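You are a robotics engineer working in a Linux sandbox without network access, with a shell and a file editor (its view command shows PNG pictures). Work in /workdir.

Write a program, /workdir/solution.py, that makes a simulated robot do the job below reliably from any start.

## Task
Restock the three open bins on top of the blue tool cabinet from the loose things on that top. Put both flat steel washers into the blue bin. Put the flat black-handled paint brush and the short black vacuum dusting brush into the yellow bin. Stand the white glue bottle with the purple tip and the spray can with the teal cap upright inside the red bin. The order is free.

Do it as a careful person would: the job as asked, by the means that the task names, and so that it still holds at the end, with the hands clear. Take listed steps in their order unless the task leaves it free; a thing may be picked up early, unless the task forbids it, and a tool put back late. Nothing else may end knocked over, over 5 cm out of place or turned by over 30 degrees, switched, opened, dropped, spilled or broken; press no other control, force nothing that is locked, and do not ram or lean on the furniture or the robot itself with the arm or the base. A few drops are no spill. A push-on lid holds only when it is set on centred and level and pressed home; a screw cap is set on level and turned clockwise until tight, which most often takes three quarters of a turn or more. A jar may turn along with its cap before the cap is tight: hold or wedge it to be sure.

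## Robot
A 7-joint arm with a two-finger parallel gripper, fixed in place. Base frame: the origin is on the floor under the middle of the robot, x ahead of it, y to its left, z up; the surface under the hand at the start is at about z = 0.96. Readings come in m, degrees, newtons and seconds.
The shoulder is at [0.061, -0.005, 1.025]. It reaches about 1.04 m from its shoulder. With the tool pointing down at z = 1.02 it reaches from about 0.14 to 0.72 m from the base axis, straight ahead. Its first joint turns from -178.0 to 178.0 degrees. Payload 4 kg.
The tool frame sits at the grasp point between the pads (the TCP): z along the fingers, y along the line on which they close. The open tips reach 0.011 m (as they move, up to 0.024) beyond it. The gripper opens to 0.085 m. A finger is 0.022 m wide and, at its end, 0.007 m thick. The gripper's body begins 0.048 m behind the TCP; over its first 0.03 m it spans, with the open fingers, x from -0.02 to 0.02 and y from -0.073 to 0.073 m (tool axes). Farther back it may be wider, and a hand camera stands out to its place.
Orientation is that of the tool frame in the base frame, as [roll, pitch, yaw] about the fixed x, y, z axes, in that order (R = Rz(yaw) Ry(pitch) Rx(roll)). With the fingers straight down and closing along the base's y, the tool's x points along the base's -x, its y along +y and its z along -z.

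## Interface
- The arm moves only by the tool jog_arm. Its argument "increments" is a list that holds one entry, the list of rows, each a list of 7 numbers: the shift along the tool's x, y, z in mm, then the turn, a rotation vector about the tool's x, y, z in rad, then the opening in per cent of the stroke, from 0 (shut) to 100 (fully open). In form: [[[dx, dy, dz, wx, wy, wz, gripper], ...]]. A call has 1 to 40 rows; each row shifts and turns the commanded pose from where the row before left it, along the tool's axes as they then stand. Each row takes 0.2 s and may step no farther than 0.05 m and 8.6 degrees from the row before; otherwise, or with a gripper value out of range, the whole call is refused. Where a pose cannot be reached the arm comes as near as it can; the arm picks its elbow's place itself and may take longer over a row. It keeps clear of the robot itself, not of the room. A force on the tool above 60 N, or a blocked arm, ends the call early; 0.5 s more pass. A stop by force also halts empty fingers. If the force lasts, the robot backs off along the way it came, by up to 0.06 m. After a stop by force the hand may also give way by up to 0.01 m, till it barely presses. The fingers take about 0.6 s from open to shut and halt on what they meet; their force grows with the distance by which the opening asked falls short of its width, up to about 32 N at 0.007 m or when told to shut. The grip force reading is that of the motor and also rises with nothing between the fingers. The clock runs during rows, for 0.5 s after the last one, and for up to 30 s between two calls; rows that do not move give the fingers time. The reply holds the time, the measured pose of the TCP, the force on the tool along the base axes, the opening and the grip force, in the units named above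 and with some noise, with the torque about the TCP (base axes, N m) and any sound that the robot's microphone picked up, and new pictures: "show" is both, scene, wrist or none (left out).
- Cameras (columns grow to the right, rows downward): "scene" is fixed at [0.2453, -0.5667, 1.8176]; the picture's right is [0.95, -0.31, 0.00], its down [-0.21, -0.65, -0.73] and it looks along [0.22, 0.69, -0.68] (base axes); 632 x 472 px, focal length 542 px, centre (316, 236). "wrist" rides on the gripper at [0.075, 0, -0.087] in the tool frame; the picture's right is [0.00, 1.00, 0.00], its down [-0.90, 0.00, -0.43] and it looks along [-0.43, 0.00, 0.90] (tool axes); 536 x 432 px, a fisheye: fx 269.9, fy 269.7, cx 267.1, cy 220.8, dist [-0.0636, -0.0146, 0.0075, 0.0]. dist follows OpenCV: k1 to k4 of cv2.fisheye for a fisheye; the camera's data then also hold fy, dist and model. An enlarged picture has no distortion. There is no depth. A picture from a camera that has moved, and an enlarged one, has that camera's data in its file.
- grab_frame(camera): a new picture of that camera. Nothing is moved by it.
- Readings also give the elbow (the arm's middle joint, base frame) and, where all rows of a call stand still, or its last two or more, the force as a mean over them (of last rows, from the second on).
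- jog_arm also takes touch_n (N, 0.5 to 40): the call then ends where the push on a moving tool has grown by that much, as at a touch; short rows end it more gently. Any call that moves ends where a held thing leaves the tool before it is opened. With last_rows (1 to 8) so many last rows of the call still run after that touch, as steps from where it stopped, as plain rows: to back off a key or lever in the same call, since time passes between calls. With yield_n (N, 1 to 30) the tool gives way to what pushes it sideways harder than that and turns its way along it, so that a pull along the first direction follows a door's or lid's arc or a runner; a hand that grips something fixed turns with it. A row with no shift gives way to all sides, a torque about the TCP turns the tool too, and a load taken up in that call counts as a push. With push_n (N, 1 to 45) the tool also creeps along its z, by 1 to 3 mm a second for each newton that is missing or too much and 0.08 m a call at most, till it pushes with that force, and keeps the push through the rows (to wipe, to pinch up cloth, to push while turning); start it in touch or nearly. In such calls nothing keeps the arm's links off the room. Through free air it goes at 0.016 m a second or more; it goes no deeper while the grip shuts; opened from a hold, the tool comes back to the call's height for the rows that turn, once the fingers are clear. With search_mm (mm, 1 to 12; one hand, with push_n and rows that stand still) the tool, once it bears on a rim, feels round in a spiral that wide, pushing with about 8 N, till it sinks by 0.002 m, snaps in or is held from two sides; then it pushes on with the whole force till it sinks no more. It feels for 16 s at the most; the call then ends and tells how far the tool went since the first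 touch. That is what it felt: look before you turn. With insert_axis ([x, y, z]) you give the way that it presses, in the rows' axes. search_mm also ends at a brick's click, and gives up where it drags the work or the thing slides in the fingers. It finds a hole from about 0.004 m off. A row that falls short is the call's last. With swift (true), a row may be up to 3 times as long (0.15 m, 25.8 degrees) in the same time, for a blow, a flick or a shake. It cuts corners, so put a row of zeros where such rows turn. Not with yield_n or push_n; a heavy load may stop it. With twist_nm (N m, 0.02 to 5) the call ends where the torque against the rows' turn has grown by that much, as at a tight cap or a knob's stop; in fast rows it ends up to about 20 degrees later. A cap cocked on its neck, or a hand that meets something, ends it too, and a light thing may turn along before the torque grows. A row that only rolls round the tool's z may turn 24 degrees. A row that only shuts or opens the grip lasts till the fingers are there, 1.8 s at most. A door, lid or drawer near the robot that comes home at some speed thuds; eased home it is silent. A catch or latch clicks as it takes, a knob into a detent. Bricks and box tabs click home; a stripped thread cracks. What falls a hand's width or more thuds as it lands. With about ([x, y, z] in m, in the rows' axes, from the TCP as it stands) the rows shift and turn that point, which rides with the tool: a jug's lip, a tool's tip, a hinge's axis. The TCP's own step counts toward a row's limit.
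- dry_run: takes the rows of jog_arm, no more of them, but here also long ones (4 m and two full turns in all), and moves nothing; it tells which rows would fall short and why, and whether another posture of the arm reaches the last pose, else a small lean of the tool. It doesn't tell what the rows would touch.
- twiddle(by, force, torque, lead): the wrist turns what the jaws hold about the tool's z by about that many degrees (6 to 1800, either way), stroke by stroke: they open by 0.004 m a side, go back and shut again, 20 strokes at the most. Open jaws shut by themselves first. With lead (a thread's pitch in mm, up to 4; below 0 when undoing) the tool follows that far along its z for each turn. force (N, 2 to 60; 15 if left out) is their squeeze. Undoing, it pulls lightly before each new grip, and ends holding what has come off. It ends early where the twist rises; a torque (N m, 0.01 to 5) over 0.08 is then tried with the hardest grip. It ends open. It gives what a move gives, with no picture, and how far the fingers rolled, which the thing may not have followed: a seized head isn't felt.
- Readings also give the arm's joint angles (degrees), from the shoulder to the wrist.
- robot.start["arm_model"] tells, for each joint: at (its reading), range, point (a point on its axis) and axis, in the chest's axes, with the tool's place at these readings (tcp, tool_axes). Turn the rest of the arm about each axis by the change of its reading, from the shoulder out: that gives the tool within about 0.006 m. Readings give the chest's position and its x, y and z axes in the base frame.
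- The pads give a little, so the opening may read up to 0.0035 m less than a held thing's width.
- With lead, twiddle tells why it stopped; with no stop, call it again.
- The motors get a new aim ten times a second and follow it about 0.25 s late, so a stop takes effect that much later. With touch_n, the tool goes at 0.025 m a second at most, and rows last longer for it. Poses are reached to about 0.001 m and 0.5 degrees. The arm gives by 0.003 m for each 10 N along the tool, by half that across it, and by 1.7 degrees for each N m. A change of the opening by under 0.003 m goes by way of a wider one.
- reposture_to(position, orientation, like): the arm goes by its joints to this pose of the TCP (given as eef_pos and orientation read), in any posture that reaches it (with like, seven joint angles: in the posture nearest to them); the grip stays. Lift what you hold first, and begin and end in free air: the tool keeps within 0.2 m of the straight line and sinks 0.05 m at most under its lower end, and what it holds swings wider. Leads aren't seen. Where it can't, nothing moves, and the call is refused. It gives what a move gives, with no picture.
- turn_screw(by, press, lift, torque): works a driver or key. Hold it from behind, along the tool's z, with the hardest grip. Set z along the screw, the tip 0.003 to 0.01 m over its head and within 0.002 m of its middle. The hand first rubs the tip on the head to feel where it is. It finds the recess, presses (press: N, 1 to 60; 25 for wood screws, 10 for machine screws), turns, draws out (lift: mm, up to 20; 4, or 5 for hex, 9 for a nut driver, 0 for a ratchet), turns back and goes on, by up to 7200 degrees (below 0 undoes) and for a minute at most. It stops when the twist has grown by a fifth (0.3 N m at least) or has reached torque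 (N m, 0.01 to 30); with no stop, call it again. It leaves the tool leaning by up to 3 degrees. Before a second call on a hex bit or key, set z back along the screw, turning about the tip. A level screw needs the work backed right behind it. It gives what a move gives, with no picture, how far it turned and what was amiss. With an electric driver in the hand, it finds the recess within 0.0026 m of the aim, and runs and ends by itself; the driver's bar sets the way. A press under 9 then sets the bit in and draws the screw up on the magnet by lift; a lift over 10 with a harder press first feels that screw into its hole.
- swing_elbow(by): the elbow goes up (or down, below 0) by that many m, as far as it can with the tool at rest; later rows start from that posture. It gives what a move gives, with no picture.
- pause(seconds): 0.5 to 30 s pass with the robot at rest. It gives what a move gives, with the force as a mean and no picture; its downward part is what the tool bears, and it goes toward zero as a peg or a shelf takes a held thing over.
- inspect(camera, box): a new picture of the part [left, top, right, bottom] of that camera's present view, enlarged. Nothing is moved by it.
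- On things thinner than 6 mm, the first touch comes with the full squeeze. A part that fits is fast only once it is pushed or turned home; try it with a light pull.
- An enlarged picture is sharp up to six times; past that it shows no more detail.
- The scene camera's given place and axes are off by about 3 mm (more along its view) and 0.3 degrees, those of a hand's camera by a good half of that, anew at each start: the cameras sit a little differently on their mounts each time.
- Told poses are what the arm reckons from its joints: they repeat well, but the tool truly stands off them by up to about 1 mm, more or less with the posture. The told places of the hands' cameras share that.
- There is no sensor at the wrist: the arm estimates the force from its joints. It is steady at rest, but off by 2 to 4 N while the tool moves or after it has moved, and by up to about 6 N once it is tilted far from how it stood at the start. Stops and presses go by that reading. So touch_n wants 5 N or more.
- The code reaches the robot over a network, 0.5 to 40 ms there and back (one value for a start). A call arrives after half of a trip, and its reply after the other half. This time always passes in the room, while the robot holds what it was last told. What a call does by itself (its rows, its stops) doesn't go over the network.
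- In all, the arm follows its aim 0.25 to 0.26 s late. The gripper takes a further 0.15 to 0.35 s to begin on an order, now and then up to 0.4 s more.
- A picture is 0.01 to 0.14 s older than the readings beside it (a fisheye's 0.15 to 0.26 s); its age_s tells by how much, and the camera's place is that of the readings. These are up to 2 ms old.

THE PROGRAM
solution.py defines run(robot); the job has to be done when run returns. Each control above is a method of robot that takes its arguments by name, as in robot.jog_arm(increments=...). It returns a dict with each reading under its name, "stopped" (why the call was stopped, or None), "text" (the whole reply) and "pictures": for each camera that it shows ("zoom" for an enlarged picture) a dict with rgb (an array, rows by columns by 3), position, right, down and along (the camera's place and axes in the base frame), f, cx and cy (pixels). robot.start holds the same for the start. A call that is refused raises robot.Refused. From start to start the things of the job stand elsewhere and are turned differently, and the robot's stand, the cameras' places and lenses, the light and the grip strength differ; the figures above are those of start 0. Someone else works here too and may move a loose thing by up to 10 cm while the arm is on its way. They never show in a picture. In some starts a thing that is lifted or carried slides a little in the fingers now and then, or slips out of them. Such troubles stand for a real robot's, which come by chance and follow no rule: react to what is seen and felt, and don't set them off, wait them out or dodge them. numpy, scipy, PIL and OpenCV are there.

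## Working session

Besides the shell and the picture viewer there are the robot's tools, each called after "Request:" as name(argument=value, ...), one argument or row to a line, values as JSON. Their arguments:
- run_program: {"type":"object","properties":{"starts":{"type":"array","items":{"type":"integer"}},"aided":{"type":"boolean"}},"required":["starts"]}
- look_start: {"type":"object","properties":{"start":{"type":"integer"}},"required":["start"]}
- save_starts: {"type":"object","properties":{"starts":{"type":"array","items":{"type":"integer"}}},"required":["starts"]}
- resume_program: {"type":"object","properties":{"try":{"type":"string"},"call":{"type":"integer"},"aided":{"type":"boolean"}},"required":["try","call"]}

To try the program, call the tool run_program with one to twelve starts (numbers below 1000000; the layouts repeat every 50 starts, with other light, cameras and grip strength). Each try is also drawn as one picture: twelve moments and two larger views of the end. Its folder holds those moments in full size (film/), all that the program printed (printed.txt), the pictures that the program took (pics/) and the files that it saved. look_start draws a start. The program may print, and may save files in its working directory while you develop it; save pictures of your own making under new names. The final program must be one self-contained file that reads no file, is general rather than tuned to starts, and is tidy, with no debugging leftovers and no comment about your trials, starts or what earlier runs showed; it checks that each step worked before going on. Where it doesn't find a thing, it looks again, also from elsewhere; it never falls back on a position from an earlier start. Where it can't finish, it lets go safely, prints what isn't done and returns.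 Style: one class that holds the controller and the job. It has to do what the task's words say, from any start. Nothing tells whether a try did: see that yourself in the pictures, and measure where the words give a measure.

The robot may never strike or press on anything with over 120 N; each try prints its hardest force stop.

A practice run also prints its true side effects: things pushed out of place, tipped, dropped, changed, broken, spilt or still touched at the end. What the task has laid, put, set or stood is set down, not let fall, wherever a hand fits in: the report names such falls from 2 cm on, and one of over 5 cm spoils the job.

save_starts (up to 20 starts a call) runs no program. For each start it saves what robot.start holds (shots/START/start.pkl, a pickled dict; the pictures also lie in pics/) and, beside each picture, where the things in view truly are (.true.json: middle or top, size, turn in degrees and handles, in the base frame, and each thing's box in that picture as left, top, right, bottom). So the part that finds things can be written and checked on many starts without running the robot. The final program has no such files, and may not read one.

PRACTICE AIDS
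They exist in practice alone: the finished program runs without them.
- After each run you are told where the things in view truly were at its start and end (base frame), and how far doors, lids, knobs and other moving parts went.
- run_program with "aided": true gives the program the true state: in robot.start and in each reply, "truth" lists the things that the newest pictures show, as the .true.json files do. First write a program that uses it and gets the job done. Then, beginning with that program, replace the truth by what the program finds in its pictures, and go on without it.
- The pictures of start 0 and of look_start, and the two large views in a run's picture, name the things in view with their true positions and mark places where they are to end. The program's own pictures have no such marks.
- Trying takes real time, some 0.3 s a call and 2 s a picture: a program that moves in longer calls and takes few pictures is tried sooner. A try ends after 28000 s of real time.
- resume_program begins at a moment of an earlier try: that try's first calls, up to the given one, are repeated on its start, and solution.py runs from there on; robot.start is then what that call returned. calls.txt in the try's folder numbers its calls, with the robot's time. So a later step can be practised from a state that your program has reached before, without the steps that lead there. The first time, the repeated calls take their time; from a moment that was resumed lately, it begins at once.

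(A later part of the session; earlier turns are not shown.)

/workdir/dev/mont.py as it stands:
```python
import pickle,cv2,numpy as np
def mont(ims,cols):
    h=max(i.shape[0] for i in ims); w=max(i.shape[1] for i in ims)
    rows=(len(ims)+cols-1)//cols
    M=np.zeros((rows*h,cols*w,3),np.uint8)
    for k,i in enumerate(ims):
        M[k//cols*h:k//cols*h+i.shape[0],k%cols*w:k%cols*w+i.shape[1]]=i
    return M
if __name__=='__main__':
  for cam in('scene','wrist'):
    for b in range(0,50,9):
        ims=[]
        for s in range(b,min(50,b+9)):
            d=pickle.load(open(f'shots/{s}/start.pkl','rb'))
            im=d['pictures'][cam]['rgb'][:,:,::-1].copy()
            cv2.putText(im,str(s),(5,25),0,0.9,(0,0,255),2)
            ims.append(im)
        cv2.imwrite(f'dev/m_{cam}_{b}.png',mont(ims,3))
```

```bash
cd /workdir; cat src/d_plan.py src/e_move.py src/f_job.py; cat dev/tail_log.py dev/build.sh
```

```text
    # ---------------------------------------------------------------- planning

    def obstacles(self, without=None):
        """What the hand keeps well clear of, and the low things that it may come close to."""
        things = [thing for thing in self.things + sum(self.contents.values(), [])
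                  if thing is not without]
        high = [thing for thing in things if thing.kind in TALL] + list(self.bins.values())
        return (high + [self.cabinet] if self.cabinet else high,
                [thing for thing in things if thing.kind not in TALL])

    def strain(self, poses):
        """A penalty for tool poses near the end of the arm's reach or of a joint, elbow up."""
        upper, fore, hand = self.links
        x, z = poses[..., :3, 0], poses[..., :3, 2]
        wrist = poses[..., :3, 3] - hand * z - self.shoulder
        span, level = np.linalg.norm(wrist, axis=-1), np.linalg.norm(wrist[..., :2], axis=-1)
        rise = np.arctan2(wrist[..., 2], level) + np.arccos(
            np.clip((upper ** 2 + span ** 2 - fore ** 2) / (2 * upper * span), -1, 1))
        elbow = wrist * (upper * np.cos(rise) / level)[..., None]
        elbow[..., 2] = upper * np.sin(rise)
        forearm = wrist - elbow
        forearm /= np.linalg.norm(forearm, axis=-1, keepdims=True)
        bend = np.arccos(np.clip((forearm * z).sum(-1), -1, 1))
        hinge = np.cross(forearm, z)
        roll = np.arctan2((x * hinge).sum(-1), (x * np.cross(z, hinge)).sum(-1))
        return (over(span, upper + fore - 0.022, 0.005) + over(-span, -0.33, 0.015)
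                + over(bend, 1.9, 0.05) + over(-bend, -0.3, 0.08) + over(abs(roll), 2.45, 0.12)
                + over(-elbow[..., 2], -0.21, 0.02))

    @staticmethod
    def room(poses, opening, bodies, load=None):
        """The clearance of the hand, with a load (points in the tool frame), at each pose."""
        balls = hand_balls(opening)
        middles = apply(poses, balls[:, :3])
        above_mat = middles[..., 2] - TOP + FAR * (balls[:, 2] > -0.015)
        room = (np.minimum(distance(middles, bodies), above_mat) - balls[:, 3]).min(-1)
        return room if load is None else np.minimum(room, distance(apply(poses, load), bodies).min(-1))

    @staticmethod
    def crowding(room, wanted):
        return over(-room, -wanted, wanted / 2) + over(-room, -wanted / 4, 0.001)

    @staticmethod
    def grips(kind, spin, pitch, roll, at):
        """Tool poses that grip a thing, in its ground frame. With a pitch the camera goes up."""
        width = JOB[kind].width
        if "brush" in kind:
            spin = np.pi * np.round(spin / np.pi)
        height, depth = {"spray can": (0.147 - 0.011 * pitch ** 2, 0.0115),
                         "glue bottle": (0.1415, 0.013),
                         "dusting brush": (0.018, 0.012)}.get(kind, (0, 0))
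        low_corner = 0 if depth else np.clip(0.03 * pitch, -0.009, 0.009)
        grips = (shift(at, 0, height) @ turn(z=spin) @ turn(y=-pitch) @ turn(x=roll) @ DOWN
                 @ shift(low_corner, 0, depth - tip_reach(width)))
        lowest = apply(grips, tip_corners(width))[..., 2].min(-1)
        return shift(z=np.maximum((0.003 if depth else 0) - lowest, 0)) @ grips

    def pick_cost(self, thing, grips):
        """The cost of coming down to each grip and of lifting the thing."""
        high, low = self.obstacles(without=thing)
        opening, poses = JOB[thing.kind].come, (thing.base @ grips)[:, None]
        way = poses @ shift(z=-HOVER * np.array([0, 0.4, 1]))
        lifted = shift(z=np.array([0.03, 0.15])) @ poses
        way = np.concatenate([way, lifted[:, :1]], 1)
        return (self.crowding(self.room(way, opening, high).min(1), 0.016)
                + 0.5 * self.crowding(self.room(poses[:, 0], opening, low) + 0.002, 0.008)
                + self.strain(way).max(1) + self.strain(lifted[:, 1]))

    def placings(self, thing, grips, choices):
        """For grips and choices within PLACING: poses over the bin, poses in it, and their cost."""
        x, y, yaw, lean_x, lean_y, gap, gate_x, gate_y, gate_lean = choices.T
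        job, is_tall = JOB[thing.kind], thing.kind in TALL
        target = self.bins[job.bin].base
        if is_tall:
            lean_x = lean_y = gap = gate_lean = 0 * x
        held = np.linalg.inv(grips)
        load = apply(held @ thing.rest, skin(thing.solids))
        spot = lean(lean_x, lean_y) @ turn(z=yaw - heading_of(grips)) @ grips
        spot[:, :3, 3] = apply(target, np.column_stack([x, y, 0 * x])) - 0.015 * spot[:, :3, 2]
        lowest = np.minimum(apply(spot, load)[..., 2].min(-1),
                            apply(spot, tip_corners(job.width))[..., 2].min(-1))
        spot = shift(z=TOP + BIN_FLOOR + gap - lowest) @ spot
        outward = target[:2, 3] / np.linalg.norm(target[:2, 3])
        gate = lean(*np.outer(outward, gate_lean)) @ spot
        gate[:, :3, 3] = spot[:, :3, 3] + np.column_stack([gate_x, gate_y, 0 * x + 0.145])
        way = np.concatenate([spot[:, None], between(shift(z=NEAR) @ spot, gate, 5)], 1)
        high, low = self.obstacles(without=thing)
        lies = spot @ held
        cost = (self.crowding(self.room(way, job.go, high, load[:, None]).min(1),
                              0.022 if is_tall else 0.012)
                + 0.3 * self.crowding(self.room(spot, job.go, low, load) + 0.004, 0.01)
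                + self.strain(way).max(1)
                + over(lies[:, 2, 3], TOP + BIN_FLOOR, 0.012) + (1 - lies[:, 2, 2]) * 5
                + (gate_x ** 2 + gate_y ** 2) * 30 + gate_lean ** 2 + 0.1 * yaw ** 2)
        others = [other.base[:2, 3] for other in self.things
                  if other is not thing and self.bin_of(other) == job.bin]
        if is_tall:
            cost += (yaw - heading_of(thing.base @ grips)) ** 2
            if not others:
                far_end = np.sign(target[:2, 0] @ outward)
                depth = far_end * (np.linalg.inv(target) @ lies)[:, 0, 3]
                cost += over(-depth, -0.045, 0.01)
        elif thing.kind == "washer" and others:
            cost += over(-np.linalg.norm(lies[:, :2, 3] - others[0], axis=1), -0.04, 0.02)
        return gate, spot, cost

    def plan_grip(self, thing):
        """The grip that suits both the thing's place and its bin best, and its cost."""
        def cost(tries):
            grips = self.grips(thing.kind, *tries[:, :4].T)
            pitch, roll, at = tries[:, 1:4].T
            return (self.pick_cost(thing, grips) + self.placings(thing, grips, tries[:, 4:])[2]
                    + 1.5 * pitch ** 2 + (roll / 0.5) ** 2 + (at / 0.05) ** 2)

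        job = JOB[thing.kind]
        spin = -heading_of(thing.base)
        low = np.r_[spin - np.pi, -job.pitch, -job.roll, job.span, PLACING[0]]
        high = np.r_[spin + np.pi, job.pitch, job.roll, 0, PLACING[1]]
        axis = wrap(2 * heading_of(self.bins[job.bin].base)) / 2
        seeds = [(spin, pitch, 0, job.span / 3, x, 0, axis, 0, 0, 0, 0, 0, 0.15)
                 for pitch in (0, job.pitch / 3, job.pitch / 1.5) for x in (-0.045, 0, 0.045)]
        best, cost = self.minimise(cost, low, high, 1200, 22, 170, seeds)
        self.note("plan", thing.kind, best.round(3).tolist(), round(cost, 2))
        return self.grips(thing.kind, *best[:4]), best[4:], cost

    def plan_drag(self, thing):
        """Where shut fingers press on a flat thing, and the shift that draws it into the open."""
        def touches(tries):
            at, yaw, pitch, roll = tries[:, :4].T
            corner = shift(np.clip(0.1 * pitch, -0.011, 0.011), np.clip(0.05 * roll, -0.007, 0.007))
            return (thing.base @ shift(at, 0, FLAT[thing.kind].top) @ turn(z=yaw + spin)
                    @ turn(y=-pitch) @ turn(x=-roll) @ DOWN @ corner @ shift(z=-tip_reach(0)))

        def cost(tries):
            at, yaw, pitch, roll, x, y, grip_spin, grip_at = tries.T
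            moves = shift(*np.linspace([0 * x, 0 * y], [x, y], 6, axis=-1))
            way = moves @ touches(tries)[:, None]
            way = np.concatenate([way, way[:, [0, -1]] @ shift(z=-HOVER / 2),
                                  way[:, [0, -1]] @ shift(z=-HOVER)], 1)
            room = distance(apply(moves, outside), high + low).min(-1)
            grips = self.grips(thing.kind, grip_spin, 0.3 * job.pitch, 0, grip_at)
            return (self.crowding(self.room(way, 0, high).min(1), 0.014) + self.strain(way).max(1)
                    + over(np.minimum(room[:, 0], 0.01), room.min(1), 0.004)
                    + 3 * self.pick_cost(thing, np.linalg.inv(thing.base) @ moves[:, -1] @ thing.base @ grips)
                    + over(-abs(pitch), -0.25, 0.25) + pitch ** 2 + 4 * roll ** 2 + 0.1 * yaw ** 2
                    + (x ** 2 + y ** 2) * 30 + (at ** 2 + grip_at ** 2) * 200)

        job, spin = JOB[thing.kind], -heading_of(thing.base)
        high, low = self.obstacles(without=thing)
        outside = apply(thing.base @ thing.rest, skin(thing.solids))
        best, cost = self.minimise(cost, (job.span, -2.4, -0.9, -0.5, -0.2, -0.2, spin - np.pi, job.span),
                                   (-job.span / 2, 2.4, 0.9, 0.5, 0.1, 0.2, spin + np.pi, 0), 2000, 22, 170)
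        self.note("drag", thing.kind, best, cost)
        return touches(best[None])[0], shift(*best[4:6]), cost

    def plan_way(self, goal, opening):
        """Waypoints (place, lean and yaw) on which the hand and its load get to the goal freely."""
        def ways(tries):
            points = np.tile(ends[[0, 0, 1, 1]], (len(tries), 1, 1))
            detour = tries.reshape(-1, 2, 4)
            points[:, 1:3, :3] += detour[..., :3]
            points[:, 1:3, 3:5] += detour[..., 3:] * outward
            return points

        def trouble(tries, steps=7):
            points = ways(tries)
            share = (np.arange(steps)[:, None] + 1) / steps
            poses = to_pose(points[:, :-1, None] + share * np.diff(points, axis=1)[:, :, None])
            poses = poses.reshape(len(tries), -1, 4, 4)
            gone = np.linalg.norm(poses[..., None, :3, 3] - ends[:, :3], axis=-1)
            wanted = np.minimum((at_ends + 0.1 * np.maximum(gone - 0.04, 0)).min(-1), 0.025)
            cost = over(wanted - self.room(poses, opening, high, load), 0.001, 0.004)
            cost += np.maximum(self.strain(poses) - strained * (gone[..., 0] < 0.1), 0)
            if load is not None:
                height = apply(poses, load)[..., 2].min(-1) - TOP
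                aside = np.linalg.norm(poses[..., None, :2, 3] - ends[:, :2], axis=-1).min(-1)
                cost += over(np.minimum(2 * aside, 0.06), height, 0.015)
                if self.held.kind in TALL:
                    cost += over(1 - (poses @ self.held.base)[..., 2, 2], 0.002, 0.02)
            return cost.max(1)

        def cost(tries):
            steps = np.diff(ways(tries), axis=1)[..., :5] * (1, 1, 1, 0.2, 0.2)
            return trouble(tries) + np.linalg.norm(steps, axis=-1).sum(1)

        high = self.obstacles()[0]
        load = apply(self.held.base @ self.held.rest, skin(self.held.solids)) if self.held else None
        ends = np.array([self.here(), to_vector(goal)])
        at_ends = self.room(to_pose(ends), opening, high, load)
        strained = self.strain(self.pose)
        outward = ends[:, :2] / np.linalg.norm(ends[:, :2], axis=1, keepdims=True)
        seeds = np.array([np.column_stack([np.zeros((2, 2)), np.maximum(level - ends[:, 2], 0),
                                           [leaning] * 2]).ravel()
                          for level in (TOP, *np.arange(1.1, 1.34, 0.03)) for leaning in (0, 0.2)])
        best = seeds[cost(seeds).argmin()]
        if trouble(best[None], 25)[0] > 0.05:
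            best, _ = self.minimise(cost, (-0.15, -0.15, 0, -0.3) * 2, (0.1, 0.15, 0.25, 0.6) * 2,
                                    150, 12, 60, seeds)
        self.note("way", best.round(3).tolist(), trouble(best[None], 25)[0].round(2))
        if trouble(best[None], 25)[0] > 6:
            raise RuntimeError("there is no free way for the hand")
        return ways(best[None])[0, 1:]

    # ---------------------------------------------------------------- moving

    def here(self):
        """The commanded place, lean and yaw, the yaw counted as the last joint is wound."""
        vector = to_vector(self.aim)
        wound = np.radians(self.reading["joint angles"][6]) + np.arctan2(vector[1], vector[0])
        vector[5] = wound + wrap(vector[5] - wound)
        return vector

    def holds(self, kind):
        """Whether the fingers squeeze something as wide as a thing of this kind."""
        return (JOB[kind].least < self.reading["gripper_width"] and self.reading["finger_force"] > 1.5
                and "left the tool" not in (self.reading["stopped"] or ""))

    def jog(self, poses, **options):
        """Go through poses, one to a row; tell whether the tool has got to the last."""
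        poses = np.array([self.aim, *poses])
        steps = np.linalg.inv(poses[:-1]) @ poses[1:]
        rows = np.column_stack([1000 * steps[:, :3, 3],
                                Rotation.from_matrix(steps[:, :3, :3]).as_rotvec(),
                                np.full(len(steps), 100 * self.opening / STROKE)])
        self.reading = self.robot.jog_arm(increments=[rows.tolist()], **options)
        arrived = not self.reading["stopped"] and apart(poses[-1], self.pose) < 0.006
        way = np.concatenate(between(poses[:-1], poses[1:], 12))
        self.aim = poses[-1] if arrived else way[apart(way, self.pose).argmin()]
        if apart(self.aim, self.pose) > (0.006 if arrived else 0.003):
            self.aim = self.pose
        if self.held and not self.holds(self.held.kind):
            kind, self.held = self.held.kind, None
            raise RuntimeError(f"the {kind} slipped out of the fingers")
        return arrived

    def follow(self, waypoints, pace, **options):
        """Go through waypoints by steps of the pace; tell whether the last one was reached."""
        points = [self.here()]
        for waypoint in waypoints:
            way = waypoint - points[-1]
            swing = np.hypot(np.linalg.norm(way[3:5]), way[5]) / min(0.11, 4 * pace)
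            count = int(np.ceil(max(np.linalg.norm(way[:3]) / pace, swing) - 0.01))
            points += [*np.linspace(points[-1], waypoint, count + 1)[1:]]
        poses = to_pose(np.array(points[1:] + points[-1:] * 2))
        return all(self.jog(poses[first:first + 40], **options) for first in range(0, len(poses), 40))

    def slide(self, *poses, pace=0.015, **options):
        """Go along short straight lines that are known to be free."""
        waypoints = to_vector(np.array(poses))
        waypoints[:, 5] = self.here()[5] + wrap(waypoints[:, 5] - self.here()[5])
        return self.follow(waypoints, pace, **options)

    def travel(self, goal, opening):
        """Go to a pose by a free way, with the fingers at this opening."""
        for _ in range(3):
            waypoints = self.plan_way(goal, max(opening, self.reading["gripper_width"]))
            self.opening = opening
            if self.follow(waypoints, 0.022 if self.held else 0.04):
                return
            if self.reading["stopped"]:
                break
            self.reading = self.robot.swing_elbow(by=0.3)
        raise RuntimeError("the arm did not get where it was sent")

    def touch_down(self, goal):
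        """Sink to a pose, or a little below it, until the tool or its load bears on something."""
        for _ in range(4):
            before = self.pose[2, 3]
            self.slide(shift(z=-0.005) @ goal, pace=0.0015, touch_n=6)
            if self.pose[2, 3] < goal[2, 3] + 0.001 or before - self.pose[2, 3] < 0.0015:
                return
            self.slide(shift(z=0.001) @ self.aim)

    def set_fingers(self, opening):
        self.opening = opening
        self.jog([self.aim] * 3)

    # ---------------------------------------------------------------- the job

    def approach(self, thing):
        """Bring the open fingers over a thing that is seen to be still there; give the plan."""
        doubted = False
        for attempt in range(6):
            self.look_from(thing.base[:3, 3])
            views = [self.glance(), self.glance("scene")]
            self.look_round(views)
            seen = self.look_again(thing, views)
            if not seen:
                raise RuntimeError(f"the {thing.kind} is not where it was")
            thing.base, thing.rest = seen.base, seen.rest
            grip, choice, cost = self.plan_grip(thing)
            tight = cost > 8 or self.pick_cost(thing, grip[None])[0] > 1.5
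            if tight and attempt < 4 and thing.kind in FLAT and self.drag(thing):
                continue
            if cost > 30:
                raise RuntimeError(f"the hand has no room for the {thing.kind}")
            self.travel(thing.base @ grip @ shift(z=-HOVER), JOB[thing.kind].come)
            views = [self.glance(), self.glance("scene")]
            if not self.look_round(views):
                seen = self.look_again(thing, views)
                if doubted or (seen and apart(seen.base, thing.base) < 0.012):
                    return grip, choice
                doubted = True
        raise RuntimeError(f"the {thing.kind} does not stay in one place")

    def drag(self, thing):
        """Draw a flat thing out of a tight place under the fingertips; tell whether that was tried."""
        touch, move, cost = self.plan_drag(thing)
        if cost > 30 or np.linalg.norm(move[:2, 3]) < 0.006:
            return False
        self.travel(touch @ shift(z=-HOVER), 0)
        if self.slide(shift(z=0.005) @ touch, pace=0.005, touch_n=8):
            self.touch_down(touch)
            self.slide(shift(z=-0.001) @ self.aim, shift(z=-0.001) @ move @ self.aim, pace=0.004)
        self.slide(self.aim @ shift(z=-HOVER))
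        return True

    def pick(self, thing, grip):
        job, goal = JOB[thing.kind], thing.base @ grip
        thin = thing.kind in ("washer", "paint brush")
        arrived = self.slide(shift(z=0.005 * thin) @ goal, pace=0.005, touch_n=8)
        if arrived and thin:
            self.touch_down(shift(z=-0.001) @ goal)
            self.slide(shift(z=-0.0008) @ self.aim)
        for opening in job.squeeze if arrived else ():
            self.set_fingers(opening)
        if not self.holds(thing.kind) or self.reading["gripper_width"] > job.width + 0.007:
            self.set_fingers(job.come)
            self.slide(goal @ shift(z=-HOVER))
            raise RuntimeError(f"the grip on the {thing.kind} failed")
        self.things = [other for other in self.things if other is not thing]
        self.held = body(thing.kind, np.linalg.inv(grip), thing.rest)
        self.held.origin = goal
        self.slide(shift(z=0.03) @ goal, pace=0.006)

    def place(self, thing, grip, choice):
        def placings(tries):
            return self.placings(thing, np.tile(grip, (len(tries), 1, 1)), tries)

        job = JOB[thing.kind]
        for _ in range(4):
            choice, cost = self.minimise(lambda tries: placings(tries)[2], *PLACING, 300, 12, 100,
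                                         [choice])
            (gate,), (spot,), _ = placings(choice[None])
            self.note("placing", choice, cost)
            self.travel(gate, self.opening)
            if self.look_round([self.glance(), self.glance("scene")]):
                continue
            near = shift(z=NEAR) @ spot
            if not self.slide(near, pace=0.005, touch_n=8):
                self.slide(gate)
                continue
            self.touch_down(shift(z=-choice[5]) @ spot)
            self.held = None
            self.set_fingers(job.go)
            self.slide(near, gate, pace=0.012)
            return
        raise RuntimeError(f"the {thing.kind} does not go into the {job.bin} bin")

    def stow(self, thing):
        colour = JOB[thing.kind].bin
        if not any(self.bin_of(other) == colour for other in self.things):
            self.look_into(colour)
        grip, choice = self.approach(thing)
        self.pick(thing, grip)
        self.place(thing, grip, choice)
        unseen = self.missing(thing.kind)
        self.look_into(colour)
        if self.missing(thing.kind) == unseen:
            raise RuntimeError(f"the {thing.kind} is not to be seen in the {colour} bin")

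    def put_back(self):
        """Set what is in the hand down where it was taken, or failing that on what is below it."""
        job, origin = JOB[self.held.kind], self.held.origin
        with suppress(RuntimeError):
            self.travel(shift(z=0.03) @ origin, self.opening)
        self.touch_down(shift(z=origin[2, 3] - self.aim[2, 3]) @ self.aim)
        self.held = None
        self.set_fingers(job.come)
        self.slide(self.aim @ shift(z=-HOVER))

    def work(self, failures):
        """See where everything is and stow it, first what has given the least trouble."""
        self.survey()
        for colour in BINS:
            if any(map(self.missing, JOB)):
                self.look_into(colour)
        while todo := [thing for thing in self.things if not self.is_done(thing)
                       and failures[thing.kind] < ATTEMPTS * JOB[thing.kind].count]:
            thing = min(todo, key=lambda thing: (failures[thing.kind] // 3, list(JOB).index(thing.kind)))
            failures[thing.kind] += 1
            self.stow(thing)
        for kind in filter(self.missing, JOB):
            if failures[kind] < ATTEMPTS * JOB[kind].count:
                failures[kind] += JOB[kind].count
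                raise RuntimeError(f"a {kind} is not to be seen")

    def run(self):
        failures = dict.fromkeys(JOB, 0)
        for _ in range(4 * ATTEMPTS):
            try:
                self.work(failures)
                break
            except (RuntimeError, self.robot.Refused) as trouble:
                print(f"Looking again: {trouble}.")
                self.note("TROUBLE", trouble)
            with suppress(RuntimeError, self.robot.Refused):
                if self.held:
                    self.put_back()
        with suppress(RuntimeError, self.robot.Refused):
            if self.cabinet:
                self.look_from((self.cabinet.base @ shift(-0.15))[:3, 3], 0.42)
        for kind, job in JOB.items():
            done = sum(thing.kind == kind and self.is_done(thing) for thing in self.things)
            if done < job.count:
                print(f"Not done: {job.count - done} {kind} for the {job.bin} bin.")


def run(robot):
    Restocker(robot).run()


import pickle as _pickle, time as _time, traceback as _tb
NAMES={'black dusting brush attachment':'dusting brush','black-handled paint brush':'paint brush','contact cleaner can':'spray can','glue bottle':'glue bottle','parts bin':'bin','washer':'washer','toothbrush':'toothbrush'}
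def truth_bodies(things):
    out=[]
    for t in things:
        k=NAMES.get(t['name'])
        if not k: continue
        c=t.get('centre',t.get('top')); yaw=np.radians(t['yaw'])
        if k=='dusting brush': b=body(k,ground(c[0],c[1],yaw+np.radians(87))@shift(0,0.0145),lying(0.018,-1.9))
        elif k=='toothbrush': b=body(k,ground(c[0],c[1],yaw,0.004),solids=[(0,0,0.0085,0.095,0.0075,0.0085,0)])
        else: b=body(k,ground(c[0],c[1],yaw+np.pi/2))
        if not any(o.kind==k and np.linalg.norm(o.base[:2,3]-b.base[:2,3])<0.005 for o in out): out.append(b)
    return out
class Spy:
    def __init__(s,robot):
        s._r=robot; s.start=robot.start; s.Refused=robot.Refused; s.f=open('notes.txt','w'); s.log=[]; s.truth=[]; s.n=0
    def __getattr__(s,name):
        def call(**kw):
            r=getattr(s._r,name)(**kw); s.n+=1
            s.log.append((name,kw,r))
            if r.get('truth'): s.truth=r['truth']
            if 'eef_pos' in r:
                o={k:v for k,v in kw.items() if k!='increments'}
                print(f"#{s.n}",name,len(kw['increments'][0]) if 'increments' in kw else '',o or '','t',r['clock'],r['eef_pos'],r['orientation'],'F',r['force'],'w',r['gripper_width'],r['finger_force'],'q',[round(v) for v in r['joint angles']],r['stopped'] or '',[l for l in r['text'].split('\n') if 'sound' in l or 'short' in l] or '',file=s.f,flush=True)
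            else: print(f"#{s.n}",name,kw,file=s.f,flush=True)
            return r
        return call
class Logged(Restocker):
    def note(s,*w):
        print('   ',f'[{_time.process_time():.0f}]',*[round(float(x),3) if isinstance(x,(float,np.floating)) else x.round(3).tolist() if isinstance(x,np.ndarray) else x for x in w],file=s.robot.f,flush=True)
def run(robot):
    spy=Spy(robot)
    try: Dev(spy).run()
    except Exception: _tb.print_exc(); _tb.print_exc(file=spy.f)
    finally:
        spy.f.flush(); _pickle.dump((dict(robot.start),[(n,k,dict(r)) for n,k,r in spy.log]),open('log.pkl','wb'))
Dev=Logged
#!/bin/bash
# usage: build.sh [tail names...]
cd /workdir
cat src/[a-y]_*.py > solution.py
for t in "$@"; do cat dev/tail_$t.py >> solution.py; done
python3 -c "import ast;ast.parse(open('/workdir/solution.py').read())"
```

```bash
cd /workdir; cat dev/ev.py; python3 dev/ev.py '019_*'; grep -E "TROUBLE|bin |tall|round|flat|contents|refit|MOVED|lying|plan|placing" runs/019_start69/notes.txt | cut -c1-190
```

```text
import sys,glob,pickle,numpy as np
from scipy.spatial.transform import Rotation as Ro
SH={'black dusting brush attachment':'dust','black-handled paint brush':'paint','contact cleaner can':'can','glue bottle':'glue','parts bin':'bin','washer':'washer','toothbrush':'tooth'}
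for d in sorted(sum((glob.glob(f'/workdir/runs/{a}') for a in sys.argv[1:]),[])):
    st,L=pickle.load(open(d+'/log.pkl','rb')); print('==',d.split('/')[-1])
    S={}; prev=None
    for i,(n,k,r) in enumerate([('start',{},st)]+L):
        if 'eef_pos' in r: p=np.array(r['eef_pos']); R=Ro.from_euler('xyz',r['orientation'],degrees=True).as_matrix(); ff=r['finger_force']; w=r['gripper_width']; yaw=r['orientation'][2]
        for t in r.get('truth') or []:
            nm=SH.get(t['name'])
            if not nm or 'centre' not in t: continue
            c=np.array(t['centre']); O=S.setdefault(nm,[]); N={'bin':3,'washer':2}.get(nm,1)
            rel=R.T@(c-p); held=ff>5 and np.linalg.norm(rel)<0.11 and nm not in('bin','tooth') and abs(rel[1])<0.02
            o=min(O,key=lambda o:min(np.linalg.norm(o['c']-c),0.02 if o['held'] else 9)) if O else None
            if o is None or (len(O)<N and np.linalg.norm(o['c']-c)>0.03): O.append(dict(c=c,rel=rel,held=held,t=t)); continue
            dc=c-o['c']; dr=rel-o['rel']
            if np.linalg.norm(dc)>0.0018 and not (o['held'] and np.linalg.norm(dr)<0.003) and not (nm not in('bin',) and np.linalg.norm(dc)<0.004):
                print(f'#{i}',nm,'slid' if o['held'] and held else 'released/fell' if o['held'] else 'moved',(1000*(dr if o['held'] and held else dc)).round(),'yaw',o['t']['yaw'],t['yaw'],'tilt',o['t']['tilt'],t['tilt'],'hand dist',round(np.linalg.norm(p-o['c']),3),'w',w)
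            o.update(c=c,rel=rel,held=held,t=t)
== 019_start50
#127 dust released/fell [ 0. 10.  0.] yaw -51.0 -54.0 tilt 90 106 hand dist 0.022 w 0.0377
== 019_start69
#145 paint moved [ 0. -4.  0.] yaw -70.0 -70.0 tilt 0 0 hand dist 0.081 w 0.0285
#145 bin moved [ 0. -4.  0.] yaw -90.0 -90.0 tilt 0 0 hand dist 0.029 w 0.0285
#145 tooth moved [ 0. -5.  0.] yaw 0.0 0.0 tilt 0 0 hand dist 0.076 w 0.0285
#150 paint moved [ 1. -8.  0.] yaw -70.0 -70.0 tilt 0 0 hand dist 0.072 w 0.0285
#150 bin moved [ 2. -8.  0.] yaw -90.0 -90.0 tilt 0 0 hand dist 0.028 w 0.0285
#150 tooth moved [ 2. -7.  0.] yaw 0.0 0.0 tilt 0 0 hand dist 0.067 w 0.0285
#151 bin moved [ 0. -3.  0.] yaw -90.0 -90.0 tilt 0 0 hand dist 0.03 w 0.0285
#154 dust released/fell [  5.  -5. -11.] yaw -58.0 -67.0 tilt 82 91 hand dist 0.018 w 0.0378
#195 washer slid [-1.  6.  3.] yaw -125.0 -127.0 tilt 0 0 hand dist 0.069 w 0.0
== 019_start71
#110 paint moved [-27.   4.  16.] yaw -89.0 -83.0 tilt 0 8 hand dist 0.074 w 0.0
#111 paint moved [-11.  -1.  30.] yaw -83.0 -81.0 tilt 8 28 hand dist 0.111 w 0.0
#112 paint moved [ 23.  -8. -46.] yaw -81.0 -96.0 tilt 28 0 hand dist 0.233 w 0.0849
#132 paint released/fell [ 0. -2. -5.] yaw -85.0 -86.0 tilt 18 0 hand dist 0.031 w 0.0249
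#132 bin moved [ 0. -2.  0.] yaw -90.0 -90.0 tilt 0 0 hand dist 0.043 w 0.0249
#156 dust released/fell [ 1. -6. -5.] yaw -48.0 -43.0 tilt 89 82 hand dist 0.022 w 0.0384
#157 dust moved [ -4. -18.  -7.] yaw -43.0 -72.0 tilt 82 91 hand dist 0.162 w 0.0384
#222 washer moved [-1. -1. 30.] yaw 52.0 52.0 tilt 0 1 hand dist 0.053 w 0.0237
#223 washer moved [ 143. -124.  120.] yaw 52.0 19.0 tilt 1 7 hand dist 0.236 w 0.0237
#226 washer moved [ -10.   -3. -121.] yaw 19.0 19.0 tilt 7 1 hand dist 0.099 w 0.0237
    [2] bin red [0.39, 0.73, 0.32, 0.74]
    [3] bin blue [0.31, 0.67, 0.2, 0.76]
    [4] bin yellow [0.38, 0.57, 0.28, 0.59]
    [4] tall spray can 0.202
    [4] tall glue bottle 0.171
    [4] flat washer None [0.6, 0.25, 0.22]
    [4] flat washer None [0.99, 0.99, 0.41]
    [4] flat washer None [0.99, 0.78, 0.35]
    [4] flat washer None [0.99, 0.39, 0.37]
    [4] flat washer None [0.52, 0.4, 0.38]
    [5] flat paint brush None [0.19, 0.19, 0.19]
    [5] flat paint brush None [0.21, 0.19, 0.19]
    [6] flat paint brush None [0.48, 0.29]
    [6] flat paint brush None [0.68, 0.47]
    [7] flat paint brush None [0.25, 0.25, 0.23]
    [8] flat dusting brush None [0.33, 0.3, 0.29]
    [9] flat dusting brush None [0.46, 0.42, 0.39]
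    [10] flat dusting brush None [0.49, 0.45, 0.41]
    [11] flat dusting brush None [0.69, 0.53]
    [12] flat dusting brush None [0.87, 0.55]
    [12] round red 0.108 0.106 0.258 0.001
    [12] round yellow 0.246 0.242 0.588 0.019
    [12] refit 0.237
    [12] round red 0.11 0.108 0.178 0.001
    [12] round yellow 0.252 0.231 0.506 0.025
    [12] tall spray can 0.057
    [14] plan spray can [-0.023, 0.463, 0.0, 0.0, 0.049, 0.002, -0.056, -0.085, -0.158, 0.002, -0.021, 0.003, 0.077] 0.34
    [15] round red 0.124 0.12 0.219 0.001
    [15] round yellow 0.31 0.268 0.537 0.026
    [15] tall spray can 0.139
    [15] placing [0.049, 0.007, -0.047, 0.056, -0.214, 0.001, -0.02, 0.003, 0.081] 0.013
    [16] round red 0.167 0.157 0.328 0.003
    [16] round yellow 0.217 0.207 0.378 0.003
    [16] round red 0.186 0.179 0.294 0.001
    [16] round yellow 0.247 0.251 0.578 0.018
    [16] refit 0.295
    [16] tall spray can 0.243
    [16] round red 0.183 0.196 0.259 0.004
    [16] round yellow 0.191 0.195 0.402 0.003
    [16] round spray can 0.123 0.121 0.274 0.001
    [16] tall glue bottle 0.055
    [19] plan glue bottle [-0.012, 0.265, 0.0, 0.0, -0.053, 0.003, -0.034, 0.138, -0.081, 0.0, -0.006, 0.003, 0.128] 0.11
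    [20] round red 0.196 0.167 0.349 0.02
    [20] round yellow 0.27 0.229 0.476 0.026
    [20] round spray can 0.174 0.117 0.284 0.01
    [20] tall glue bottle 0.106
    [20] placing [-0.054, 0.017, -0.013, 0.138, -0.144, 0.001, -0.003, -0.0, 0.124] 0.0
    [22] round red 0.188 0.193 0.296 0.002
    [22] round yellow 0.228 0.224 0.458 0.002
    [22] round spray can 0.098 0.095 0.236 0.001
    [22] round red 0.179 0.182 0.269 0.001
    [22] round yellow 0.246 0.245 0.464 0.02
    [22] round spray can 0.102 0.093 0.204 0.001
    [22] refit 0.252
    [22] tall glue bottle 0.073
    [22] round red 0.305 0.227 0.615 0.095
    [23] round blue 0.089 0.054 0.197 0.003
    [23] round yellow 0.128 0.126 0.291 0.001
    [23] round spray can 0.273 0.198 0.328 0.009
    [23] MOVED spray can
    [23] refit 0.241
    [23] contents yellow 108.5 27.0 20.0 185.0
    [23] round red 0.211 0.119 0.525 0.059
    [23] round yellow 0.12 0.118 0.188 0.002
    [23] round spray can 0.264 0.265 1.115 0.044
    [23] flat paint brush None [0.65, 0.39, 0.33]
    [26] plan paint brush [1.078, 0.442, 0.0, -0.023, -0.035, 0.006, 0.353, 0.029, -0.081, 0.0, 0.009, -0.008, 0.073] 1.76
    [26] round red 0.461 0.342 0.561 0.065
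    [26] round blue 0.1 0.09 0.155 0.001
    [26] round yellow 0.173 0.176 0.55 0.025
    [26] round spray can 0.127 0.122 0.292 0.002
    [27] round glue bottle 0.099 0.055 0.246 0.01
    [27] flat paint brush None [0.58, 0.44]
    [28] placing [-0.034, 0.006, 0.353, 0.027, -0.081, 0.0, 0.003, -0.003, 0.054] 1.245
    [29] round red 0.551 0.504 0.709 0.024
    [29] round blue 0.081 0.067 0.203 0.002
    [29] round yellow 0.227 0.189 0.485 0.023
    [29] round spray can 0.61 0.526 1.376 0.033
    [29] round glue bottle 0.707 0.395 0.97 0.098
    [29] round red 0.302 0.253 0.39 0.02
    [29] round blue 0.097 0.07 0.215 0.003
    [29] round yellow 0.128 0.13 0.201 0.001
    [29] round spray can 0.199 0.199 0.331 0.0
    [29] refit 0.215
    [30] flat paint brush yellow [0.94]
    [30] round red 0.278 0.196 0.341 0.088
    [30] MOVED red
    [30] round blue 0.108 0.087 0.173 0.001
    [30] round yellow 0.129 0.127 0.174 0.001
    [30] round spray can 0.553 0.316 0.694 0.084
    [30] round glue bottle 0.6 0.26 1.26 0.071
    [30] flat dusting brush None [0.89, 0.54]
    [33] plan dusting brush [0.216, 0.428, 0.183, -0.001, 0.027, 0.024, 0.54, 0.101, -0.108, 0.011, -0.006, -0.01, 0.244] 1.58
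    [33] round red 0.352 0.287 0.527 0.033
    [33] round blue 0.122 0.077 0.191 0.004
    [33] round yellow 0.197 0.155 0.395 0.028
    [33] round spray can 0.603 0.128 0.296 0.084
    [33] MOVED spray can
    [33] round glue bottle 0.828 0.055 0.267 0.081
    [33] MOVED glue bottle
    [33] round red 0.19 0.17 0.459 0.021
    [33] round blue 0.111 0.089 0.175 0.002
    [34] round yellow 0.129 0.128 0.185 0.001
    [34] round spray can 0.323 0.316 0.689 0.003
    [34] round glue bottle 0.302 0.243 1.243 0.121
    [34] flat dusting brush None [0.89, 0.55]
    [37] plan dusting brush [0.145, 0.086, 0.206, -0.021, -0.012, 0.002, 0.653, 0.168, -0.195, 0.011, 0.001, -0.012, 0.157] 1.48
    [37] round red 0.668 0.415 0.526 0.111
    [37] round blue 0.173 0.118 0.237 0.004
    [37] round yellow 0.222 0.154 0.467 0.027
    [37] MOVED yellow
    [37] round spray can 0.08 0.08 0.261 0.001
    [37] round glue bottle 0.182 0.125 0.469 0.013
    [37] round red 0.195 0.167 0.468 0.022
    [37] round blue 0.116 0.092 0.188 0.002
    [37] round yellow 0.158 0.127 0.169 0.028
    [37] round spray can 0.32 0.313 0.683 0.002
    [38] round glue bottle 0.356 0.258 1.258 0.117
    [38] flat dusting brush None [0.88, 0.66]
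    [40] plan dusting brush [-0.442, 0.297, 0.016, -0.014, -0.02, 0.005, 0.397, 0.098, -0.176, 0.007, 0.013, -0.001, 0.286] 1.35
    [40] round red 0.38 0.319 0.47 0.04
    [40] MOVED red
    [41] round blue 0.167 0.117 0.233 0.003
    [41] round yellow 0.164 0.18 0.364 0.002
    [41] round spray can 0.128 0.128 0.318 0.0
    [41] round red 0.251 0.199 0.395 0.04
    [41] round blue 0.113 0.1 0.182 0.002
    [41] round yellow 0.158 0.128 0.169 0.028
    [41] round spray can 0.321 0.311 0.691 0.002
    [41] round glue bottle 0.302 0.26 1.26 0.014
    [42] flat dusting brush None [0.89, 0.64, 0.55]
    [44] plan dusting brush [1.0, 0.031, 0.33, -0.013, -0.038, 0.029, 0.13, 0.051, -0.0, 0.012, -0.053, 0.008, 0.016] 2.14
    [44] round red 0.623 0.325 0.456 0.054
    [44] MOVED red
    [44] round blue 0.172 0.129 0.209 0.004
    [44] round yellow 0.155 0.158 0.486 0.009
    [44] round spray can 0.306 0.125 0.431 0.048
    [44] MOVED spray can
    [45] round glue bottle 0.601 0.385 0.931 0.125
    [45] round red 0.26 0.196 0.431 0.086
    [45] MOVED red
    [45] round blue 0.124 0.094 0.149 0.002
    [45] round yellow 0.161 0.129 0.177 0.028
    [45] round spray can 0.518 0.307 0.706 0.082
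    [45] round glue bottle 0.531 0.243 1.243 0.089
    [45] flat dusting brush None [0.88, 0.63, 0.54]
    [48] plan dusting brush [-1.046, 0.222, 0.035, -0.024, -0.036, -0.001, 0.385, 0.096, -0.211, 0.007, -0.026, -0.011, 0.393] 1.55
    [48] round red 0.447 0.293 0.618 0.051
    [48] round blue 0.205 0.143 0.206 0.005
    [48] MOVED blue
    [48] round yellow 0.17 0.183 0.391 0.001
    [48] round spray can 0.576 0.124 0.297 0.083
    [48] MOVED spray can
    [48] round glue bottle 0.504 0.055 0.245 0.035
    [48] MOVED glue bottle
    [49] round red 0.205 0.199 0.532 0.005
    [49] round blue 0.08 0.087 0.185 0.003
    [49] round yellow 0.159 0.125 0.159 0.028
    [49] round spray can 0.313 0.308 0.718 0.001
    [49] round glue bottle 0.302 0.26 1.26 0.013
    [49] flat dusting brush None [0.87, 0.64, 0.54]
    [52] plan dusting brush [1.119, 0.173, -0.004, -0.003, 0.014, 0.013, 0.393, 0.186, 0.001, 0.003, -0.057, 0.029, 0.183] 1.26
    [52] round red 0.536 0.37 0.64 0.063
    [52] round blue 0.212 0.214 0.315 0.002
    [52] round yellow 0.175 0.18 0.454 0.001
    [52] round spray can 0.1 0.1 0.271 0.001
    [53] flat dusting brush None [0.91, 0.65, 0.59]
    [53] placing [0.014, 0.014, 0.414, 0.186, 0.006, 0.003, -0.054, 0.019, 0.163] 1.166
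    [53] round red 0.59 0.45 0.677 0.069
    [53] round blue 0.097 0.139 0.454 0.034
    [53] round yellow 0.166 0.196 0.505 0.017
    [53] round spray can 0.824 0.374 1.374 0.171
    [53] round glue bottle 0.707 0.401 0.991 0.104
    [54] placing [0.013, 0.014, 0.41, 0.184, 0.008, 0.003, -0.044, 0.019, 0.142] 1.126
    [54] round red 0.596 0.433 0.611 0.074
    [54] round yellow 0.178 0.164 0.477 0.009
    [54] round spray can 0.836 0.365 1.365 0.177
    [54] round glue bottle 0.707 0.396 0.995 0.106
    [55] round red 0.275 0.229 0.575 0.039
    [55] round blue 0.092 0.091 0.308 0.003
    [55] round yellow 0.159 0.114 0.212 0.013
    [55] round spray can 0.181 0.182 0.324 0.001
    [55] refit 0.453
    [55] flat dusting brush yellow [0.89, 0.64, 0.61]
    [55] round red 0.432 0.219 0.237 0.088
    [55] MOVED red
    [55] round blue 0.113 0.099 0.273 0.003
    [55] round yellow 0.254 0.25 0.435 0.004
    [55] round spray can 0.178 0.109 0.256 0.013
    [55] MOVED spray can
    [56] round glue bottle 0.092 0.053 0.173 0.01
    [56] refit 0.232
    [56] round red 0.16 0.163 0.294 0.003
    [56] round blue 0.113 0.103 0.233 0.005
    [56] round yellow 0.208 0.22 0.436 0.004
    [56] round spray can 0.108 0.076 0.142 0.004
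    [56] round glue bottle 0.091 0.04 0.08 0.009
    [56] tall spray can 0.15
    [59] plan spray can [0.479, 0.507, 0.0, 0.0, 0.047, 0.003, -0.148, 0.495, -0.123, 0.004, 0.0, 0.0, 0.386] 0.39
    [59] round red 0.184 0.179 0.245 0.003
    [59] round blue 0.119 0.117 0.224 0.006
    [59] round yellow 0.256 0.255 0.512 0.001
    [59] round spray can 0.108 0.099 0.176 0.001
    [59] round glue bottle 0.11 0.076 0.203 0.009
    [59] tall spray can 0.186
    [60] placing [0.046, 0.005, -0.147, 0.456, -0.144, 0.003, -0.0, 0.0, 0.482] 0.002
    [60] round red 0.162 0.165 0.303 0.001
    [60] round blue 0.095 0.103 0.206 0.004
    [60] round yellow 0.193 0.194 0.467 0.001
    [60] round red 0.175 0.175 0.237 0.003
    [60] round blue 0.108 0.1 0.232 0.004
    [60] round yellow 0.22 0.241 0.495 0.01
    [60] round glue bottle 0.107 0.046 0.081 0.009
    [60] MOVED glue bottle
    [60] refit 0.258
    [60] tall spray can 0.215
    [60] round red 0.193 0.204 0.214 0.002
    [61] round yellow 0.185 0.142 0.362 0.016
    [61] round spray can 0.203 0.144 0.285 0.006
    [61] refit 0.223
    [61] round red 0.207 0.22 0.539 0.009
    [61] round yellow 0.21 0.202 0.428 0.015
    [61] round glue bottle 0.083 0.057 0.109 0.004
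    [61] round spray can 0.111 0.091 0.175 0.003
    [61] flat washer None [0.99, 0.2]
    [63] plan washer [1.583, 0.0, 0.0, 0.0, -0.037, 0.008, 0.649, 0.113, 0.095, 0.004, -0.019, -0.027, 0.39] 63.42
    [67] round red 0.209 0.213 0.575 0.016
    [67] round yellow 0.21 0.206 0.574 0.002
    [67] round glue bottle 0.085 0.058 0.105 0.004
    [67] round spray can 0.114 0.092 0.173 0.003
    [67] flat washer None [0.99, 0.18]
    [70] plan washer [-0.077, 0.0, 0.0, 0.0, -0.031, 0.0, 0.594, 0.048, 0.002, 0.0, 0.01, 0.0, 0.036] 0.56
    [70] round red 0.307 0.212 0.705 0.037
    [70] round blue 0.123 0.103 0.241 0.009
    [70] round yellow 0.23 0.235 0.418 0.004
    [70] round glue bottle 0.356 0.287 1.287 0.014
    [70] round spray can 0.219 0.141 0.348 0.011
    [70] MOVED spray can
    [70] round red 0.215 0.195 0.52 0.032
    [70] round yellow 0.183 0.181 0.386 0.016
    [70] round spray can 0.095 0.08 0.151 0.009
    [70] flat washer None [0.99, 0.2, 0.18]
    [73] plan washer [-0.076, 0.0, 0.0, 0.0, -0.006, 0.0, -0.597, 0.057, 0.0, 0.0, 0.009, 0.003, 0.074] 0.53
    [73] round red 0.307 0.257 0.65 0.038
    [73] round blue 0.129 0.104 0.272 0.01
    [73] round yellow 0.23 0.237 0.435 0.005
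    [73] round glue bottle 0.427 0.307 1.307 0.012
    [73] round spray can 0.141 0.141 0.357 0.0
    [73] flat washer None [0.98, 0.22]
    [74] placing [-0.007, 0.0, -0.597, 0.057, 0.0, 0.0, 0.003, 0.002, 0.037] 0.197
    [74] round red 0.233 0.223 0.474 0.022
    [74] round blue 0.1 0.101 0.239 0.001
    [74] round yellow 0.233 0.223 0.491 0.01
    [74] round spray can 0.176 0.16 0.347 0.001
    [74] round red 0.199 0.204 0.245 0.002
    [74] round yellow 0.187 0.138 0.291 0.016
    [74] round spray can 0.16 0.153 0.285 0.006
    [74] refit 0.226
    [74] flat washer blue [0.99]
    [75] round red 0.26 0.188 0.51 0.052
    [75] round yellow 0.174 0.122 0.219 0.017
    [75] round spray can 0.132 0.14 0.29 0.003
    [75] flat washer None [0.99, 0.21, 0.19]
    [77] plan washer [-1.243, 0.0, 0.0, 0.0, -0.035, -0.031, -1.304, 0.003, -0.026, 0.0, -0.004, 0.022, 0.162] 0.22
    [77] round red 0.334 0.283 0.448 0.034
    [77] round blue 0.165 0.125 0.171 0.004
    [77] round yellow 0.21 0.198 0.415 0.004
    [77] round glue bottle 0.389 0.337 0.972 0.015
    [77] round spray can 0.6 0.473 1.473 0.079
    [77] flat washer None [0.99, 0.22, 0.22]
    [78] placing [-0.038, -0.03, -1.297, 0.005, -0.016, 0.001, -0.0, 0.008, 0.1] 0.195
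    [78] round red 0.174 0.161 0.139 0.0
    [78] round blue 0.098 0.1 0.181 0.001
    [78] round yellow 0.273 0.289 0.56 0.014
    [78] round glue bottle 0.08 0.052 0.211 0.011
    [78] round spray can 0.158 0.159 0.464 0.002
    [79] round red 0.206 0.208 0.279 0.002
    [79] round yellow 0.187 0.143 0.317 0.016
    [79] round spray can 0.161 0.149 0.291 0.006
    [79] refit 0.217
    [79] flat washer blue [0.99, 0.98]
```

```bash
cd /workdir; cat dev/replay.py dev/zs.py dev/m.py; grep -nE "^#.*(grab|inspect)|MOVED|BIN|ADD" runs/019_start69/notes.txt | cut -c1-110 | sed -n 40,130p
```

```text
import os; os.environ['OMP_NUM_THREADS']=os.environ['OPENBLAS_NUM_THREADS']='1'
from lib import *
LAY=pickle.load(open('/workdir/dev/lay.pkl','rb'))
def replay(d):
    """yields (call no, R, view, truth bodies, raw truth) with R holding true bins and tall things"""
    st,L=pickle.load(open(d+'/log.pkl','rb')); s=int(d.split('start')[-1])%50
    R=Restocker(types.SimpleNamespace(start=st)); cab,bins,things=LAY[s]
    R.cabinet=body('cabinet',cab.base); R.bins={c:body('bin',b.base) for c,b in bins.items()}; tall={t.kind:body(t.kind,t.base) for t in things if t.kind in TALL}
    for i,(n,k,r) in enumerate(L,1):
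        if 'eef_pos' in r: R.reading=r
        if n in('grab_frame','inspect'):
            T=truth_bodies(r['truth']); tall.update({t.kind:t for t in T if t.kind in TALL}); R.loose=list(tall.values())
            v=R.view(list(r['pictures'].values())[0],k['camera']=='wrist'); v['zoom']=n=='inspect'
            yield i,R,v,T,r['truth']
def runs(pats): return sorted(sum((glob.glob('/workdir/runs/'+p) for p in pats),[]))
def onmat(raw,word): return [t for t in raw if word in t['name'] and t['centre'][2]<{'paint':0.9675,'dusting':0.981,'washer':0.9625}[word]]
import sys,glob,pickle,cv2,numpy as np
sys.path.insert(0,'/workdir/dev'); from mont import mont
# zs.py runglob scale cols idx...   (zoom pictures by index)
ims=[]
for d in sorted(glob.glob('/workdir/runs/'+sys.argv[1])):
    Z=sorted(glob.glob(d+'/pics/*zoom.png')); sc=float(sys.argv[2])
    for i in sys.argv[4:]:
        im=cv2.imread(Z[int(i)]); ims.append(cv2.resize(im,None,fx=sc,fy=sc,interpolation=cv2.INTER_AREA))
cv2.imwrite('/workdir/dev/v.png',mont(ims,int(sys.argv[3])))
import sys,cv2
sys.path.insert(0,'/workdir/dev')
from mont import mont
cols=int(sys.argv[1]); sc=float(sys.argv[2])
ims=[cv2.imread(f) for f in sys.argv[3:]]
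ims=[cv2.resize(i,None,fx=sc,fy=sc,interpolation=cv2.INTER_AREA if sc<1 else cv2.INTER_CUBIC) for i in ims]
cv2.imwrite('/workdir/dev/v.png',mont(ims,cols))
120:#50 grab_frame {'camera': 'wrist'}
121:#51 grab_frame {'camera': 'scene'}
133:#56 grab_frame {'camera': 'wrist'}
134:#57 grab_frame {'camera': 'scene'}
146:#65 grab_frame {'camera': 'wrist'}
147:#66 grab_frame {'camera': 'scene'}
148:#67 inspect {'camera': 'wrist', 'box': [157, 92, 364, 299]}
153:    [22] BIN red [0.657, -0.142] 0.035
155:    [22] ADD glue bottle [0.603, -0.127, 0.96] 0.035
158:#69 grab_frame {'camera': 'wrist'}
159:#70 grab_frame {'camera': 'scene'}
160:#71 inspect {'camera': 'wrist', 'box': [174, 93, 381, 300]}
165:    [23] MOVED spray can
167:    [23] BIN yellow [0.66, 0.298] 0.146
171:#73 grab_frame {'camera': 'wrist'}
172:#74 grab_frame {'camera': 'scene'}
176:#75 inspect {'camera': 'wrist', 'box': [169, 119, 364, 314]}
182:#77 grab_frame {'camera': 'wrist'}
183:#78 grab_frame {'camera': 'scene'}
189:#79 inspect {'camera': 'wrist', 'box': [96, 18, 434, 356]}
200:#86 grab_frame {'camera': 'wrist'}
201:#87 grab_frame {'camera': 'scene'}
213:#93 grab_frame {'camera': 'wrist'}
214:#94 grab_frame {'camera': 'scene'}
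215:#95 inspect {'camera': 'wrist', 'box': [172, 95, 380, 302]}
221:    [29] BIN yellow [0.659, 0.299] -0.104
223:    [30] ADD paint brush [0.645, 0.31, 0.964] 20.314
226:#97 grab_frame {'camera': 'wrist'}
227:#98 grab_frame {'camera': 'scene'}
229:    [30] MOVED red
230:    [30] BIN red [0.674, -0.229] 2.063
235:#99 inspect {'camera': 'wrist', 'box': [169, 120, 364, 315]}
241:#101 grab_frame {'camera': 'wrist'}
242:#102 grab_frame {'camera': 'scene'}
247:    [33] MOVED spray can
249:    [33] MOVED glue bottle
252:#104 grab_frame {'camera': 'wrist'}
253:#105 grab_frame {'camera': 'scene'}
259:#106 inspect {'camera': 'wrist', 'box': [168, 119, 364, 315]}
265:#108 grab_frame {'camera': 'wrist'}
266:#109 grab_frame {'camera': 'scene'}
270:    [37] MOVED yellow
271:    [37] BIN yellow [0.671, 0.274] -15.151
276:#111 grab_frame {'camera': 'wrist'}
277:#112 grab_frame {'camera': 'scene'}
283:#113 inspect {'camera': 'wrist', 'box': [169, 119, 365, 315]}
289:#115 grab_frame {'camera': 'wrist'}
290:#116 grab_frame {'camera': 'scene'}
292:    [40] MOVED red
293:    [40] BIN red [0.687, -0.191] 8.141
299:#118 grab_frame {'camera': 'wrist'}
300:#119 grab_frame {'camera': 'scene'}
306:#120 inspect {'camera': 'wrist', 'box': [168, 119, 363, 314]}
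312:#122 grab_frame {'camera': 'wrist'}
313:#123 grab_frame {'camera': 'scene'}
315:    [44] MOVED red
316:    [44] BIN red [0.656, -0.147] 0.381
320:    [44] MOVED spray can
324:#125 grab_frame {'camera': 'wrist'}
325:#126 grab_frame {'camera': 'scene'}
327:    [45] MOVED red
328:    [45] BIN red [0.675, -0.231] 3.96
333:#127 inspect {'camera': 'wrist', 'box': [169, 120, 364, 315]}
339:#129 grab_frame {'camera': 'wrist'}
340:#130 grab_frame {'camera': 'scene'}
343:    [48] MOVED blue
344:    [48] BIN blue [0.658, 0.073] 0.435
347:    [48] MOVED spray can
349:    [48] MOVED glue bottle
352:#132 grab_frame {'camera': 'wrist'}
353:#133 grab_frame {'camera': 'scene'}
359:#134 inspect {'camera': 'wrist', 'box': [169, 119, 364, 314]}
365:#136 grab_frame {'camera': 'wrist'}
366:#137 grab_frame {'camera': 'scene'}
371:#138 inspect {'camera': 'wrist', 'box': [96, 36, 436, 377]}
380:#143 grab_frame {'camera': 'wrist'}
381:#144 grab_frame {'camera': 'scene'}
392:#148 grab_frame {'camera': 'wrist'}
393:#149 grab_frame {'camera': 'scene'}
406:#157 grab_frame {'camera': 'wrist'}
407:#158 grab_frame {'camera': 'scene'}
408:#159 inspect {'camera': 'wrist', 'box': [171, 95, 378, 302]}
414:    [55] BIN yellow [0.665, 0.267] -9.704
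416:    [55] ADD dusting brush [0.693, 0.278, 0.964] 21.108
419:#161 grab_frame {'camera': 'wrist'}
420:#162 grab_frame {'camera': 'scene'}
421:#163 inspect {'camera': 'wrist', 'box': [155, 95, 361, 302]}
423:    [55] MOVED red
424:    [55] BIN red [0.658, -0.145] -0.558
428:    [55] MOVED spray can
431:    [56] BIN red [0.658, -0.145] -0.436
```

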